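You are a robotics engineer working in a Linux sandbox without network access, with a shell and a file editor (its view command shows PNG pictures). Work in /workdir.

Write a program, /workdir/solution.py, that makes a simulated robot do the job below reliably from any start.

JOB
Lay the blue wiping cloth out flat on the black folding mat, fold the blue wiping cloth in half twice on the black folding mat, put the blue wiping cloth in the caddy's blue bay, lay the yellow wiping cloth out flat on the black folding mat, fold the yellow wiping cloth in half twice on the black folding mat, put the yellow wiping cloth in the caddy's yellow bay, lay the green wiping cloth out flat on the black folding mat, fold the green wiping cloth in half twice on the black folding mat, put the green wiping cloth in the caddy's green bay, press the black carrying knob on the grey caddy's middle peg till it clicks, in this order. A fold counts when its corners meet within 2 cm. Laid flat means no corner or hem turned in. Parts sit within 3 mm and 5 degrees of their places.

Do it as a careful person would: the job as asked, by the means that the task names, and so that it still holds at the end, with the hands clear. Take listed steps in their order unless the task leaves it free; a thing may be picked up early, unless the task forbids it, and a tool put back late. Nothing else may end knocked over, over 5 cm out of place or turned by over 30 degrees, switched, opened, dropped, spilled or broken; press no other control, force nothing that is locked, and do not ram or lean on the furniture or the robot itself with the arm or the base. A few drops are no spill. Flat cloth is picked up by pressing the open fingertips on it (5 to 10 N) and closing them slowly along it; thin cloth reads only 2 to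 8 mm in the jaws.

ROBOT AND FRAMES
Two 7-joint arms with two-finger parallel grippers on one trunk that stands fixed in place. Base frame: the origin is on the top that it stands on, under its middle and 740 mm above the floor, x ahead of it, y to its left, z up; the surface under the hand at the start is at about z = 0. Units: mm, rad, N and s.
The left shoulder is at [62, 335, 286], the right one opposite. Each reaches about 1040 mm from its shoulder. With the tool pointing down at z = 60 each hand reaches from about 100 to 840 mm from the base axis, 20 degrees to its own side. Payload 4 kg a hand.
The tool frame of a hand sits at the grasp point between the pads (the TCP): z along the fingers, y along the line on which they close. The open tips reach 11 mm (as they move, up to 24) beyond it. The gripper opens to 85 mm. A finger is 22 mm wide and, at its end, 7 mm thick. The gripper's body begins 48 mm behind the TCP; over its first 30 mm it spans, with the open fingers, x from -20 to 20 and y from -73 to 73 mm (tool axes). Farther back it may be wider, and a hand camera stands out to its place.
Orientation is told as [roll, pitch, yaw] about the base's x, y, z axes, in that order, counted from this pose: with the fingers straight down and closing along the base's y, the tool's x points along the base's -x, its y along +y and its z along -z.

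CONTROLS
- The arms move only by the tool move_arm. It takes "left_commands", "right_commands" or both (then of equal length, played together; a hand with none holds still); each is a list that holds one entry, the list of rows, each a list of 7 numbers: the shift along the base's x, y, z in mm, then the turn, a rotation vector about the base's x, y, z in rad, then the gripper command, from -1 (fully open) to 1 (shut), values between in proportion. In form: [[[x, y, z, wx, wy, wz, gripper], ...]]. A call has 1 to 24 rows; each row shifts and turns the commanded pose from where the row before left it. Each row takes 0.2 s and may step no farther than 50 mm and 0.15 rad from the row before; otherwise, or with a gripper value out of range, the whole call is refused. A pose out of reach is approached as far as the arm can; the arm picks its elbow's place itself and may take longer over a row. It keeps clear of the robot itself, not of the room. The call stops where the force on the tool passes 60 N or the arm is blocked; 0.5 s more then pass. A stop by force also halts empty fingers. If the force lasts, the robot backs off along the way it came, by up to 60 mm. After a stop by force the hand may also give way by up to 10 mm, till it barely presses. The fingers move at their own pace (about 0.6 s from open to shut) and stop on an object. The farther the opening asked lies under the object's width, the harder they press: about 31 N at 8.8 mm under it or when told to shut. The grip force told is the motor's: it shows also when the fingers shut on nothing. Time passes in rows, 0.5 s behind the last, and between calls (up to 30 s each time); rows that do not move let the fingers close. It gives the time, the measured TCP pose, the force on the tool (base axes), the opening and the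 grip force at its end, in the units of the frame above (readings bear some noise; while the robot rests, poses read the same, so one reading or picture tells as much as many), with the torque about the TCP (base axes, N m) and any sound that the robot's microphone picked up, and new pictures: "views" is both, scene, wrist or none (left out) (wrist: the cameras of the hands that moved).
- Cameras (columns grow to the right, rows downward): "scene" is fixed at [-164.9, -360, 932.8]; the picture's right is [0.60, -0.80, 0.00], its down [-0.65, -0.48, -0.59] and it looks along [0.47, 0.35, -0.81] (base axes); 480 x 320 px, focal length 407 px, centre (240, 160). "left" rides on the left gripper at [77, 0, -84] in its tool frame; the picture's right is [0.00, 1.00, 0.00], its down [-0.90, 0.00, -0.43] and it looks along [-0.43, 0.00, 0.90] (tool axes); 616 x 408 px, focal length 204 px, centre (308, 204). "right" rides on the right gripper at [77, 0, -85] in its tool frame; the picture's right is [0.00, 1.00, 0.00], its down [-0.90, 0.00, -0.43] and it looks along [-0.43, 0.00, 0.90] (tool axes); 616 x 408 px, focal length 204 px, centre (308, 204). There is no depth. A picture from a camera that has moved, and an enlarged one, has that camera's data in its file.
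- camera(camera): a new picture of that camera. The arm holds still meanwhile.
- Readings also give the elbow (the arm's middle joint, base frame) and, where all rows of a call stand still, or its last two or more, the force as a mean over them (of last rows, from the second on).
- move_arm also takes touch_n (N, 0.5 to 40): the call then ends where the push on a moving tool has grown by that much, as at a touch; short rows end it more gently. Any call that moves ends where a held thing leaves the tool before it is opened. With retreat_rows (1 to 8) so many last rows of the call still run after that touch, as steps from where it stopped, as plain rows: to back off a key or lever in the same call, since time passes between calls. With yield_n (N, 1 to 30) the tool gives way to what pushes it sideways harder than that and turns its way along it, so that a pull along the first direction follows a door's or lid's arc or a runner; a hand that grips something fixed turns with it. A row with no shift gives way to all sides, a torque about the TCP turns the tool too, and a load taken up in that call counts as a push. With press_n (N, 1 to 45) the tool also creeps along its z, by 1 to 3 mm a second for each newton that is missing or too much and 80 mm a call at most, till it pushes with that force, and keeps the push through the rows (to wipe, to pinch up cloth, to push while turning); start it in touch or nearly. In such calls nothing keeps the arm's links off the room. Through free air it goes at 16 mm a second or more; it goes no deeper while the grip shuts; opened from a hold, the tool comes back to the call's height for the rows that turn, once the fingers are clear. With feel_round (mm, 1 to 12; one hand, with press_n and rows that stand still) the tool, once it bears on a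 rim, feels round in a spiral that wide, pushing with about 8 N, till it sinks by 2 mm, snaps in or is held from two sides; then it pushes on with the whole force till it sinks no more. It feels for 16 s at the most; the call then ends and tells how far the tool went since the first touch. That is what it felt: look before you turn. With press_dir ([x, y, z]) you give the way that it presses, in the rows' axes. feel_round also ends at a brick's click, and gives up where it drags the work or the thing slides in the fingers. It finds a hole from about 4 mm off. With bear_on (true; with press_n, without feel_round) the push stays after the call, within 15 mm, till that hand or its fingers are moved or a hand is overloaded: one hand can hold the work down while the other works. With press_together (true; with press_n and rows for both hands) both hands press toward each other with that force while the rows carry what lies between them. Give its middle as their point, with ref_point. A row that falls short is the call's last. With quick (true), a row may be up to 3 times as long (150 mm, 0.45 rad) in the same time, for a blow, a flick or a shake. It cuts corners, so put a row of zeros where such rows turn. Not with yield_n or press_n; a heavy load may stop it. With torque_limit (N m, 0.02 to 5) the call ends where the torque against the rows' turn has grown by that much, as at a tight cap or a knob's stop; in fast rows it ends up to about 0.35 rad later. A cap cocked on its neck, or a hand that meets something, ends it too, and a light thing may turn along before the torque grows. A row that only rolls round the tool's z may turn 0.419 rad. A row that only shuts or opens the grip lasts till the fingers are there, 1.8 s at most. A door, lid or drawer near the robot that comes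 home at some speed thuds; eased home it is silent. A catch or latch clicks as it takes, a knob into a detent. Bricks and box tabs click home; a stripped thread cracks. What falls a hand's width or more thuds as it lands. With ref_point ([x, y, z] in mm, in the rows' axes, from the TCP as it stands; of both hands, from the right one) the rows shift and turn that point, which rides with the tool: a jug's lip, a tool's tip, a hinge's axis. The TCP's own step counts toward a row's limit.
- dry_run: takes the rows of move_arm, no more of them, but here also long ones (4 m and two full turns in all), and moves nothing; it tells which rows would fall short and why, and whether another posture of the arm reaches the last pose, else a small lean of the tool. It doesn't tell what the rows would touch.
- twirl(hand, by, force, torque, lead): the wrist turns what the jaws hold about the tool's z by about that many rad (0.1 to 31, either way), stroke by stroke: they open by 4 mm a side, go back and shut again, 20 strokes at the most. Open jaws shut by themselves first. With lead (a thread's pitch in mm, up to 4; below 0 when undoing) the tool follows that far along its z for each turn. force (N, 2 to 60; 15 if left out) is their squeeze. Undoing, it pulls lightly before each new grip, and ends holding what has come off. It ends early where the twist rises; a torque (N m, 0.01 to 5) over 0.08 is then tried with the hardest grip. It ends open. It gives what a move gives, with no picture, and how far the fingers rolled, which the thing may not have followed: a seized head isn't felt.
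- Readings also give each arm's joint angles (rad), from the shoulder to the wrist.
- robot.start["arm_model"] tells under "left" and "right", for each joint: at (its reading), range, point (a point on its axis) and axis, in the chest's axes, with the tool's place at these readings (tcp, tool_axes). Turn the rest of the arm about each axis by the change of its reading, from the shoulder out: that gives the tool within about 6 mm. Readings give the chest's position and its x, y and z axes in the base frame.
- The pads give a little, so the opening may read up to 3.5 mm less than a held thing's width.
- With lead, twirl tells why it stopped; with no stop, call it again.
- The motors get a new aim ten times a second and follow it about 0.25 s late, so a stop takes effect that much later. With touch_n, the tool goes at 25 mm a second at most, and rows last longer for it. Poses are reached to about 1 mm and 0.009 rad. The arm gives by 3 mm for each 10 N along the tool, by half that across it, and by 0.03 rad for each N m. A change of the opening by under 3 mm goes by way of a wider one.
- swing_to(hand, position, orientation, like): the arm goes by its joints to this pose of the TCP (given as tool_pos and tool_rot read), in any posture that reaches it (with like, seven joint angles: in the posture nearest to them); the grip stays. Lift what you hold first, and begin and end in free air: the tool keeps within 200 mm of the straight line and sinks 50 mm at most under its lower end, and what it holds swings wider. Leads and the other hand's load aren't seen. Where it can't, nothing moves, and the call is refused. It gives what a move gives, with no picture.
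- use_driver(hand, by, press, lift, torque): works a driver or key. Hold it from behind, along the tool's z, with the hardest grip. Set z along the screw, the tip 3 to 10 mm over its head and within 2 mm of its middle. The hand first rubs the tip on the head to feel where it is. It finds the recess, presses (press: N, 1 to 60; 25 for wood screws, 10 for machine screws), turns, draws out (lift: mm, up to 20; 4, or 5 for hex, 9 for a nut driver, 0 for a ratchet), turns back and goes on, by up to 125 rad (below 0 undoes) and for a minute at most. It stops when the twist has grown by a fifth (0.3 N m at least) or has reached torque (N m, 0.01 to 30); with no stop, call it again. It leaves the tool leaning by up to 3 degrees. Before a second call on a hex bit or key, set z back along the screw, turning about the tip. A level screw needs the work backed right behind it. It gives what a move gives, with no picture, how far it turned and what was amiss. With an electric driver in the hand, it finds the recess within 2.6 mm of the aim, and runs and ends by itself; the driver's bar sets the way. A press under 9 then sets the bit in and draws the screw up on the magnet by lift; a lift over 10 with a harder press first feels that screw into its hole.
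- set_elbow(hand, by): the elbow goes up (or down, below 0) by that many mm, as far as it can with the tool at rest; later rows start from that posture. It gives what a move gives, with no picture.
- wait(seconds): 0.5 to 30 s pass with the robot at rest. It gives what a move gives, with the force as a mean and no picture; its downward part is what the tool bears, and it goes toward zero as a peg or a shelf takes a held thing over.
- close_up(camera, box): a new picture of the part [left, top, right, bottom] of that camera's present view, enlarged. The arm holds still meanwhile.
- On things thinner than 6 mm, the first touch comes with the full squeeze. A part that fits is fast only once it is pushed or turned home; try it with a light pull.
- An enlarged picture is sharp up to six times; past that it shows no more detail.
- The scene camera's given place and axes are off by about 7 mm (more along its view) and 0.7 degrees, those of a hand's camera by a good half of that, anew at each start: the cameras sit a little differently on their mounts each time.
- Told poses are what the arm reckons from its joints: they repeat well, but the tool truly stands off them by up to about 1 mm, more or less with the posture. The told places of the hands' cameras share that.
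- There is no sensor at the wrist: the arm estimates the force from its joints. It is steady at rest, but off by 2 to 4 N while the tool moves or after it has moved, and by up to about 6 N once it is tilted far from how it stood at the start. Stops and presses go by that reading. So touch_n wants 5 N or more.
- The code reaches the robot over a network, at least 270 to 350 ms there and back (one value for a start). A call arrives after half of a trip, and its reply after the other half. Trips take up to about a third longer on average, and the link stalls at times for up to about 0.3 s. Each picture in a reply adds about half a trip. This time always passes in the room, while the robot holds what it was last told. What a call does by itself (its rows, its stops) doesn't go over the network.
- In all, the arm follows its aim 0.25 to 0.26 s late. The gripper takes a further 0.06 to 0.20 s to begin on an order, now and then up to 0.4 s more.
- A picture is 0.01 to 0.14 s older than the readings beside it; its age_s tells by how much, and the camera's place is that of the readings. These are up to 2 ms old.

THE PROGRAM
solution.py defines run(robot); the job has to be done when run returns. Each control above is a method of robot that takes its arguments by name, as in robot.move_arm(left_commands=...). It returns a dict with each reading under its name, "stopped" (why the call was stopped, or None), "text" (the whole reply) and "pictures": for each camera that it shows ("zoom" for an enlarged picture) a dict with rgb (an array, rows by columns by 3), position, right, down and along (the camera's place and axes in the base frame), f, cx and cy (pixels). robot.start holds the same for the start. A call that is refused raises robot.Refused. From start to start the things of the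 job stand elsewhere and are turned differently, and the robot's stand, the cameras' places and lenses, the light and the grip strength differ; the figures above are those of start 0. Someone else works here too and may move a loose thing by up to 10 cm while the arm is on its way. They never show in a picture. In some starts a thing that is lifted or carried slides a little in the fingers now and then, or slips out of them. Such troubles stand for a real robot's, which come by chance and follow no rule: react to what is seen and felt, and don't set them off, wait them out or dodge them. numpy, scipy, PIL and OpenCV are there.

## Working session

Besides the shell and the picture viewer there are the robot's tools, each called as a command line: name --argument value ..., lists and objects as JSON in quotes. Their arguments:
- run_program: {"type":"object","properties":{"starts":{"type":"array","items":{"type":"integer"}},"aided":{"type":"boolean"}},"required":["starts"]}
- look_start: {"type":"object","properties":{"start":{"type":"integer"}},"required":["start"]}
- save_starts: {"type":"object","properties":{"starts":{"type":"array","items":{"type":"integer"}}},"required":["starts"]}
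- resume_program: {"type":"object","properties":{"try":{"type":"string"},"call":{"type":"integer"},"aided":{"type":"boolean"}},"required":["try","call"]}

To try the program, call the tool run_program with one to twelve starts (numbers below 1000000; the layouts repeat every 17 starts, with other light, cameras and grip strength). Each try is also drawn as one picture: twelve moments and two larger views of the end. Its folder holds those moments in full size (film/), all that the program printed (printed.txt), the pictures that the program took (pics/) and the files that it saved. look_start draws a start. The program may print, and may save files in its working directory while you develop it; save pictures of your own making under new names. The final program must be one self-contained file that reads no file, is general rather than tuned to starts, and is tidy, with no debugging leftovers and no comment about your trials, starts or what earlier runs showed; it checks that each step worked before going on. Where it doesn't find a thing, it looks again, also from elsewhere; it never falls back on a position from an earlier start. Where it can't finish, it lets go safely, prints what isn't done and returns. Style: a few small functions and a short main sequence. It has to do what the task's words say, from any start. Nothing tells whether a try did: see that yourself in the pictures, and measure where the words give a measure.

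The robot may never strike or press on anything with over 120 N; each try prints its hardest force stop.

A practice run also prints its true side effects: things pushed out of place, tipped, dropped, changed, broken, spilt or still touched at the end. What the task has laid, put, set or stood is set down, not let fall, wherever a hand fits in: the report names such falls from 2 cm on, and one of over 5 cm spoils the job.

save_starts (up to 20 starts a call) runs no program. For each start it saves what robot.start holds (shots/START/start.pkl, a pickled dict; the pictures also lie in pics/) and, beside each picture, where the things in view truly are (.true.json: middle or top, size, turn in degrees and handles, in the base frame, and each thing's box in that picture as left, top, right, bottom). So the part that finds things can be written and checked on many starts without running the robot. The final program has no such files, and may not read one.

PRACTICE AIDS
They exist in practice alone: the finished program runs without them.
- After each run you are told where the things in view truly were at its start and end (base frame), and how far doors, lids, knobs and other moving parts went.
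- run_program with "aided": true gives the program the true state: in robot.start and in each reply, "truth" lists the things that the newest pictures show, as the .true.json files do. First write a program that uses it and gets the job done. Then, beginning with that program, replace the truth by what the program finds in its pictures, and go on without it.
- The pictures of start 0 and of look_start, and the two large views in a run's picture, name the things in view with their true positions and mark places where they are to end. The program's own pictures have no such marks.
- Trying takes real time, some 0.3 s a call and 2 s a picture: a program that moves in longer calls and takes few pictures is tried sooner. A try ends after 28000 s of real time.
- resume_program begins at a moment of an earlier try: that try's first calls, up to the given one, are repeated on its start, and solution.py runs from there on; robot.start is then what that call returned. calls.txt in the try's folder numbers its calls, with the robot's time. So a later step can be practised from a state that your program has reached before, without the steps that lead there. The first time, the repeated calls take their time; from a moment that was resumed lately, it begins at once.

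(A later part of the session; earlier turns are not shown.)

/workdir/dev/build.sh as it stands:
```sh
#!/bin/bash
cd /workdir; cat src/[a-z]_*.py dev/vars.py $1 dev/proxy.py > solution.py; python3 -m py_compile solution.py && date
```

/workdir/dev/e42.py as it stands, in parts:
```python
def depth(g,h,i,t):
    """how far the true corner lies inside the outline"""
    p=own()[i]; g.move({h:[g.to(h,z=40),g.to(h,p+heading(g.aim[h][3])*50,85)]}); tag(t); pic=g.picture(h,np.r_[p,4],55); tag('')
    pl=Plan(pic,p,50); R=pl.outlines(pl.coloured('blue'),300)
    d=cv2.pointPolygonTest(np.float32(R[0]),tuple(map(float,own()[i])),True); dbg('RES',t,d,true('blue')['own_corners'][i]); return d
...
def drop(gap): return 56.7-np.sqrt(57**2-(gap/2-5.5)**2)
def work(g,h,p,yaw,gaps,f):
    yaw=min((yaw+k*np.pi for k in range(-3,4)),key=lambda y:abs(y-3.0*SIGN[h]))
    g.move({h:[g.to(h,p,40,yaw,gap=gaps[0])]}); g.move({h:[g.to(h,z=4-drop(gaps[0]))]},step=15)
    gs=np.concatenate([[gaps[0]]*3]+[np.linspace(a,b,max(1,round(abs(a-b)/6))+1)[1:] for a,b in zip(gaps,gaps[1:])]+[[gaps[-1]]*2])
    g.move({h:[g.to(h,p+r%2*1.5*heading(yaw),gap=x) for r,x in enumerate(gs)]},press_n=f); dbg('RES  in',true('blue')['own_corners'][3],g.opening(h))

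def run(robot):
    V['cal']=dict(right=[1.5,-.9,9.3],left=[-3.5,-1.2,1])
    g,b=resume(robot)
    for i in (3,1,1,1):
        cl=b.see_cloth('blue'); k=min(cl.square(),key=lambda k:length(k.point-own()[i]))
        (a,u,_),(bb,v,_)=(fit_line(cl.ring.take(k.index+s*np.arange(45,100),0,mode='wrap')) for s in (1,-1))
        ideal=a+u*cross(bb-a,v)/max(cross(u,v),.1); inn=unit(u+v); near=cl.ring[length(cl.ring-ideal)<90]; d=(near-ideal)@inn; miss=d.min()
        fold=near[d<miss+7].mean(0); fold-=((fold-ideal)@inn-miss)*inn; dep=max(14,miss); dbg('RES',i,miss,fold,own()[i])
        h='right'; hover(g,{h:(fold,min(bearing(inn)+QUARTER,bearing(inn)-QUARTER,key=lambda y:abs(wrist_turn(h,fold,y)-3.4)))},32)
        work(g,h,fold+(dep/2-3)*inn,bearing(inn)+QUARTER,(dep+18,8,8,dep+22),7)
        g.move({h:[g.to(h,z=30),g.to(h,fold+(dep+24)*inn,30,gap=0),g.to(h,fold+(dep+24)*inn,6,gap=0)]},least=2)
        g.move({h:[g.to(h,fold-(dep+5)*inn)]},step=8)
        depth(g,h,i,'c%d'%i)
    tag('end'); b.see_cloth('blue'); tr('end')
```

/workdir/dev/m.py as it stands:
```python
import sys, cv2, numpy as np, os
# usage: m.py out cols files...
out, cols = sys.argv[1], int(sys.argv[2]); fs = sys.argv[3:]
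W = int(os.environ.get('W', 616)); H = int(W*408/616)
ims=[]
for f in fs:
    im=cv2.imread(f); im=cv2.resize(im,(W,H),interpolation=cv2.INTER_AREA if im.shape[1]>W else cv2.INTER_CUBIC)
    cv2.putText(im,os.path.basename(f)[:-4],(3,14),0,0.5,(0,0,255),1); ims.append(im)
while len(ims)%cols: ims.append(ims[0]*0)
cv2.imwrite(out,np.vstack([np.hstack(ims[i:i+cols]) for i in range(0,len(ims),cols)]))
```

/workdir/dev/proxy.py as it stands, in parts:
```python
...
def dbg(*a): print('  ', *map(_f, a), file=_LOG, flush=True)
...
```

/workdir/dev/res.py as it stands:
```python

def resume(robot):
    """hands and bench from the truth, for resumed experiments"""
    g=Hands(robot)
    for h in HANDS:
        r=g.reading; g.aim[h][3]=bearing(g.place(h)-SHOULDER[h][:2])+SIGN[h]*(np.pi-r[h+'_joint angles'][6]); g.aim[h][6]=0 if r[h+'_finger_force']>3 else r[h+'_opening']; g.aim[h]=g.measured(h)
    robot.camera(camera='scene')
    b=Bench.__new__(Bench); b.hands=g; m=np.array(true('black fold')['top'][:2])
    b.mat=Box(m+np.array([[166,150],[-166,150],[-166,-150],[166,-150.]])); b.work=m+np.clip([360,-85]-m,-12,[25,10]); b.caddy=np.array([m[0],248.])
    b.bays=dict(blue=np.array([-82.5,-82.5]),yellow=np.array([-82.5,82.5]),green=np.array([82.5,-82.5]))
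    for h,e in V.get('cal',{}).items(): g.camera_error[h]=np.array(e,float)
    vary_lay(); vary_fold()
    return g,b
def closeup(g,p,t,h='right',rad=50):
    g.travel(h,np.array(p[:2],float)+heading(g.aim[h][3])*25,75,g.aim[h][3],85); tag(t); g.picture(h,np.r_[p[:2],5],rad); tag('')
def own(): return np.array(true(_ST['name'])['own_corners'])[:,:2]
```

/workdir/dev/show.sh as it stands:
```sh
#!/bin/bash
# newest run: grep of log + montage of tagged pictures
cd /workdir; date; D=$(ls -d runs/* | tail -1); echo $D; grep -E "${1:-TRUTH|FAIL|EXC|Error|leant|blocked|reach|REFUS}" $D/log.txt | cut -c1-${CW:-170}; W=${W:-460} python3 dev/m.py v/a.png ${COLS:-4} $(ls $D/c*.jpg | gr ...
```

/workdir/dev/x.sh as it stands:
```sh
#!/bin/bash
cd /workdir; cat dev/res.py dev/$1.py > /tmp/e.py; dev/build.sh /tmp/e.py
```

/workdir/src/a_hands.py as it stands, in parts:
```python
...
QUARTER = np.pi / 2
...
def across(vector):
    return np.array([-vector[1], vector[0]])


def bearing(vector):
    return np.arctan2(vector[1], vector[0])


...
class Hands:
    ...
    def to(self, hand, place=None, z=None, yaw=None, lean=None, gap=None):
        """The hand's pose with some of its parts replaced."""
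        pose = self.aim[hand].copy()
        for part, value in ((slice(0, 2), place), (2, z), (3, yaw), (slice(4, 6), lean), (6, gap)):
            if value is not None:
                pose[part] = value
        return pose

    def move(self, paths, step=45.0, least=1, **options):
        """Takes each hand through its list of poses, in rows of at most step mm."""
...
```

resume_program --try "034_start16" --call 77 --aided true

```text
start 16: the program ran to its end; ended at 300 s after 44 calls; force stops 0; side effects: none; picture: runs/042_start16/film.png
truly, at the start (base frame, mm): blue wiping cloth middle [382.0, -69.0, 17.0], its own corners [[461.0, -6.0, 3.0], [442.0, -111.0, 3.0], [359.0, -199.0, 3.0], [341.0, -18.0, 3.0]], 43% lying open; black folding mat top [360.0, -95.0, 2.0], turned -90.0 degrees; caddy's blue bay top [278.0, 165.0, 4.0], turned -90.0 degrees; yellow wiping cloth middle [256.0, -346.0, 16.0], its own corners [[209.0, -352.0, 18.0], [220.0, -447.0, 1.0], [360.0, -290.0, 1.0], [189.0, -246.0, 3.0]], 41% lying open; caddy's yellow bay top [278.0, 330.0, 4.0], turned -90.0 degrees; green wiping cloth middle [494.0, -443.0, 16.0], its own corners [[365.0, -417.0, 2.0], [513.0, -388.0, 1.0], [582.0, -390.0, 1.0], [530.0, -519.0, 1.0]], 38% lying open; caddy's green bay top [443.0, 165.0, 4.0], turned -90.0 degrees; black carrying knob middle [377.0, 332.0, 29.0], turned 37.0 degrees; grey caddy middle [360.0, 248.0, 27.0], turned -90.0 degrees; hairnet box middle [670.0, -460.0, 35.0], turned -87.0 degrees; glove box middle [670.0, 140.0, 30.0], turned -93.0 degrees; hand paste tin middle [670.0, -260.0, 30.0], turned -90.0 degrees; swab box middle [670.0, -70.0, 23.0], turned -91.0 degrees
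truly, at the end (base frame, mm): blue wiping cloth middle [464.0, -211.0, 3.0], its own corners [[595.0, -121.0, 2.0], [546.0, -337.0, 21.0], [323.0, -285.0, 1.0], [374.0, -69.0, 3.0]], 91% lying open; black folding mat top [360.0, -95.0, 2.0], turned -90.0 degrees; caddy's blue bay top [278.0, 165.0, 4.0], turned -90.0 degrees; yellow wiping cloth middle [258.0, -347.0, 16.0], its own corners [[208.0, -352.0, 17.0], [219.0, -447.0, 1.0], [365.0, -297.0, 3.0], [201.0, -240.0, 4.0]], 40% lying open; caddy's yellow bay top [278.0, 330.0, 4.0], turned -90.0 degrees; green wiping cloth middle [494.0, -443.0, 16.0], its own corners [[365.0, -417.0, 2.0], [513.0, -388.0, 1.0], [582.0, -390.0, 1.0], [530.0, -519.0, 1.0]], 38% lying open; caddy's green bay top [443.0, 165.0, 4.0], turned -90.0 degrees; black carrying knob middle [377.0, 332.0, 29.0], turned 37.0 degrees; grey caddy middle [360.0, 248.0, 27.0], turned -90.0 degrees; glove box middle [670.0, 140.0, 30.0], turned -93.0 degrees; swab box middle [670.0, -70.0, 23.0], turned -91.0 degrees
```

```bash
cd /workdir; COLS=5 W=380 dev/show.sh 'RES|C0|EXC|Error|TRUTH|PINCH|TEXT'
```

```text
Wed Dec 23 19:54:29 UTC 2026
runs/042_start16
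   RES 3 9.92 [255,13] [261,4]
   RES  in [255,9,3] 36.00
   RES c3 1.46 [250,14,3]
   RES 1 20.78 [461,-221] [448,-208]
   RES  in [252,11,3] 43.20
   RES c1 7.78 [484,-251,21]
   RES 1 28.98 [497,-254] [484,-251]
   RES  in [292,-25,3] 51.60
   RES c1 2.83 [519,-302,22]
   RES 1 19.82 [530,-303] [519,-302]
   RES  in [350,-47,3] 42.00
   RES c1 2.84 [546,-337,21]
   TRUTH blue end [[595,-121,2],[546,-337,21],[323,-285,1],[374,-69,3]] open 0.91 top 21 spread 318 c [464,-211,3] t 299
```

View /workdir/v/a.png

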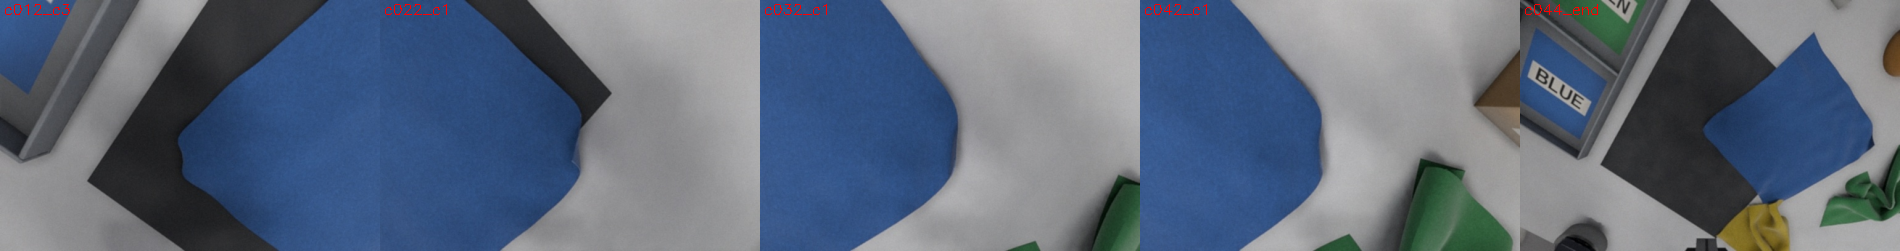

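```bash
cd /workdir; python3 - <<'E'
s=open('dev/e42.py').read()
a=s.index("        work(g,h,fold+(dep/2-3)"); b=s.index("        depth(g,h,i,'c%d'%i)")
s=s[:a]+'''        if i==3: work(g,h,fold+(dep/2-6)*inn,bearing(inn)+QUARTER,(dep+18,8,8,dep+22),7)
        else:
            p=fold+(dep+20)*inn; W=min(80,2*dep+28)
            g.move({h:[g.to(h,p,z,gap=0,lean=-0.05*inn) for z in (30,5)]},least=3)
            gs=np.r_[0,0,0,np.linspace(0,W,10)[1:],W,W]
            g.move({h:[g.to(h,p-x/2*inn+r%2*1.5*across(inn),5-drop(x),gap=x) for r,x in enumerate(gs)]},press_n=7); dbg('RES F',g.reading[h+'_contact_force'],g.reading[h+'_tool_pos'])
'''+s[b:]
s=s.replace('(3,1,1,1)','(3,1,1)')
open('dev/e43.py','w').write(s)
E
dev/x.sh e43
```

```text
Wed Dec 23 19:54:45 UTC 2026
```

resume_program --try "034_start16" --call 77 --aided true

```text
start 16: the program ran to its end; ended at 264 s after 26 calls; force stops 0; side effects: none; picture: runs/043_start16/film.png
truly, at the start (base frame, mm): blue wiping cloth middle [382.0, -69.0, 17.0], its own corners [[461.0, -6.0, 3.0], [442.0, -111.0, 3.0], [359.0, -199.0, 3.0], [341.0, -18.0, 3.0]], 43% lying open; black folding mat top [360.0, -95.0, 2.0], turned -90.0 degrees; caddy's blue bay top [278.0, 165.0, 4.0], turned -90.0 degrees; yellow wiping cloth middle [256.0, -346.0, 16.0], its own corners [[209.0, -352.0, 18.0], [220.0, -447.0, 1.0], [360.0, -290.0, 1.0], [189.0, -246.0, 3.0]], 41% lying open; caddy's yellow bay top [278.0, 330.0, 4.0], turned -90.0 degrees; green wiping cloth middle [494.0, -443.0, 16.0], its own corners [[365.0, -417.0, 2.0], [513.0, -388.0, 1.0], [582.0, -390.0, 1.0], [530.0, -519.0, 1.0]], 38% lying open; caddy's green bay top [443.0, 165.0, 4.0], turned -90.0 degrees; black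 carrying knob middle [377.0, 332.0, 29.0], turned 37.0 degrees; grey caddy middle [360.0, 248.0, 27.0], turned -90.0 degrees; hairnet box middle [670.0, -460.0, 35.0], turned -87.0 degrees; glove box middle [670.0, 140.0, 30.0], turned -93.0 degrees; hand paste tin middle [670.0, -260.0, 30.0], turned -90.0 degrees; swab box middle [670.0, -70.0, 23.0], turned -91.0 degrees
truly, at the end (base frame, mm): blue wiping cloth middle [353.0, -104.0, 4.0], its own corners [[470.0, 1.0, 4.0], [462.0, -229.0, 19.0], [234.0, -209.0, 9.0], [245.0, 19.0, 3.0]], 91% lying open; black folding mat top [360.0, -95.0, 2.0], turned -90.0 degrees; caddy's blue bay top [278.0, 165.0, 4.0], turned -90.0 degrees; yellow wiping cloth middle [256.0, -346.0, 16.0], its own corners [[209.0, -352.0, 18.0], [220.0, -447.0, 1.0], [360.0, -290.0, 1.0], [189.0, -246.0, 3.0]], 41% lying open; caddy's yellow bay top [278.0, 330.0, 4.0], turned -90.0 degrees; green wiping cloth middle [494.0, -443.0, 16.0], its own corners [[365.0, -417.0, 2.0], [513.0, -388.0, 1.0], [582.0, -390.0, 1.0], [530.0, -519.0, 1.0]], 38% lying open; caddy's green bay top [443.0, 165.0, 4.0], turned -90.0 degrees; black carrying knob middle [377.0, 332.0, 29.0], turned 37.0 degrees; grey caddy middle [360.0, 248.0, 27.0], turned -90.0 degrees; glove box middle [670.0, 140.0, 30.0], turned -93.0 degrees; swab box middle [670.0, -70.0, 23.0], turned -91.0 degrees
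```

```bash
cd /workdir; COLS=4 W=460 dev/show.sh 'RES|C0|EXC|Error|TRUTH|PINCH|TEXT'
```

```text
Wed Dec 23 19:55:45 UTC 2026
runs/043_start16
   RES 3 9.92 [255,13] [261,4]
   RES  in [252,13,3] 37.10
   RES c3 -3.06 [245,19,3]
   RES 1 24.19 [459,-219] [446,-207]
   RES F [-1,0,7.4] [454,-214,19]
   RES c1 2.91 [462,-226,21]
   RES 1 12.90 [467,-235] [462,-226]
   RES F [-0.3,0.5,6.9] [462,-230,24]
   RES c1 2.51 [462,-229,19]
   TRUTH blue end [[470,1,4],[462,-229,19],[234,-209,9],[245,19,3]] open 0.91 top 19 spread 329 c [353,-104,4] t 263
```

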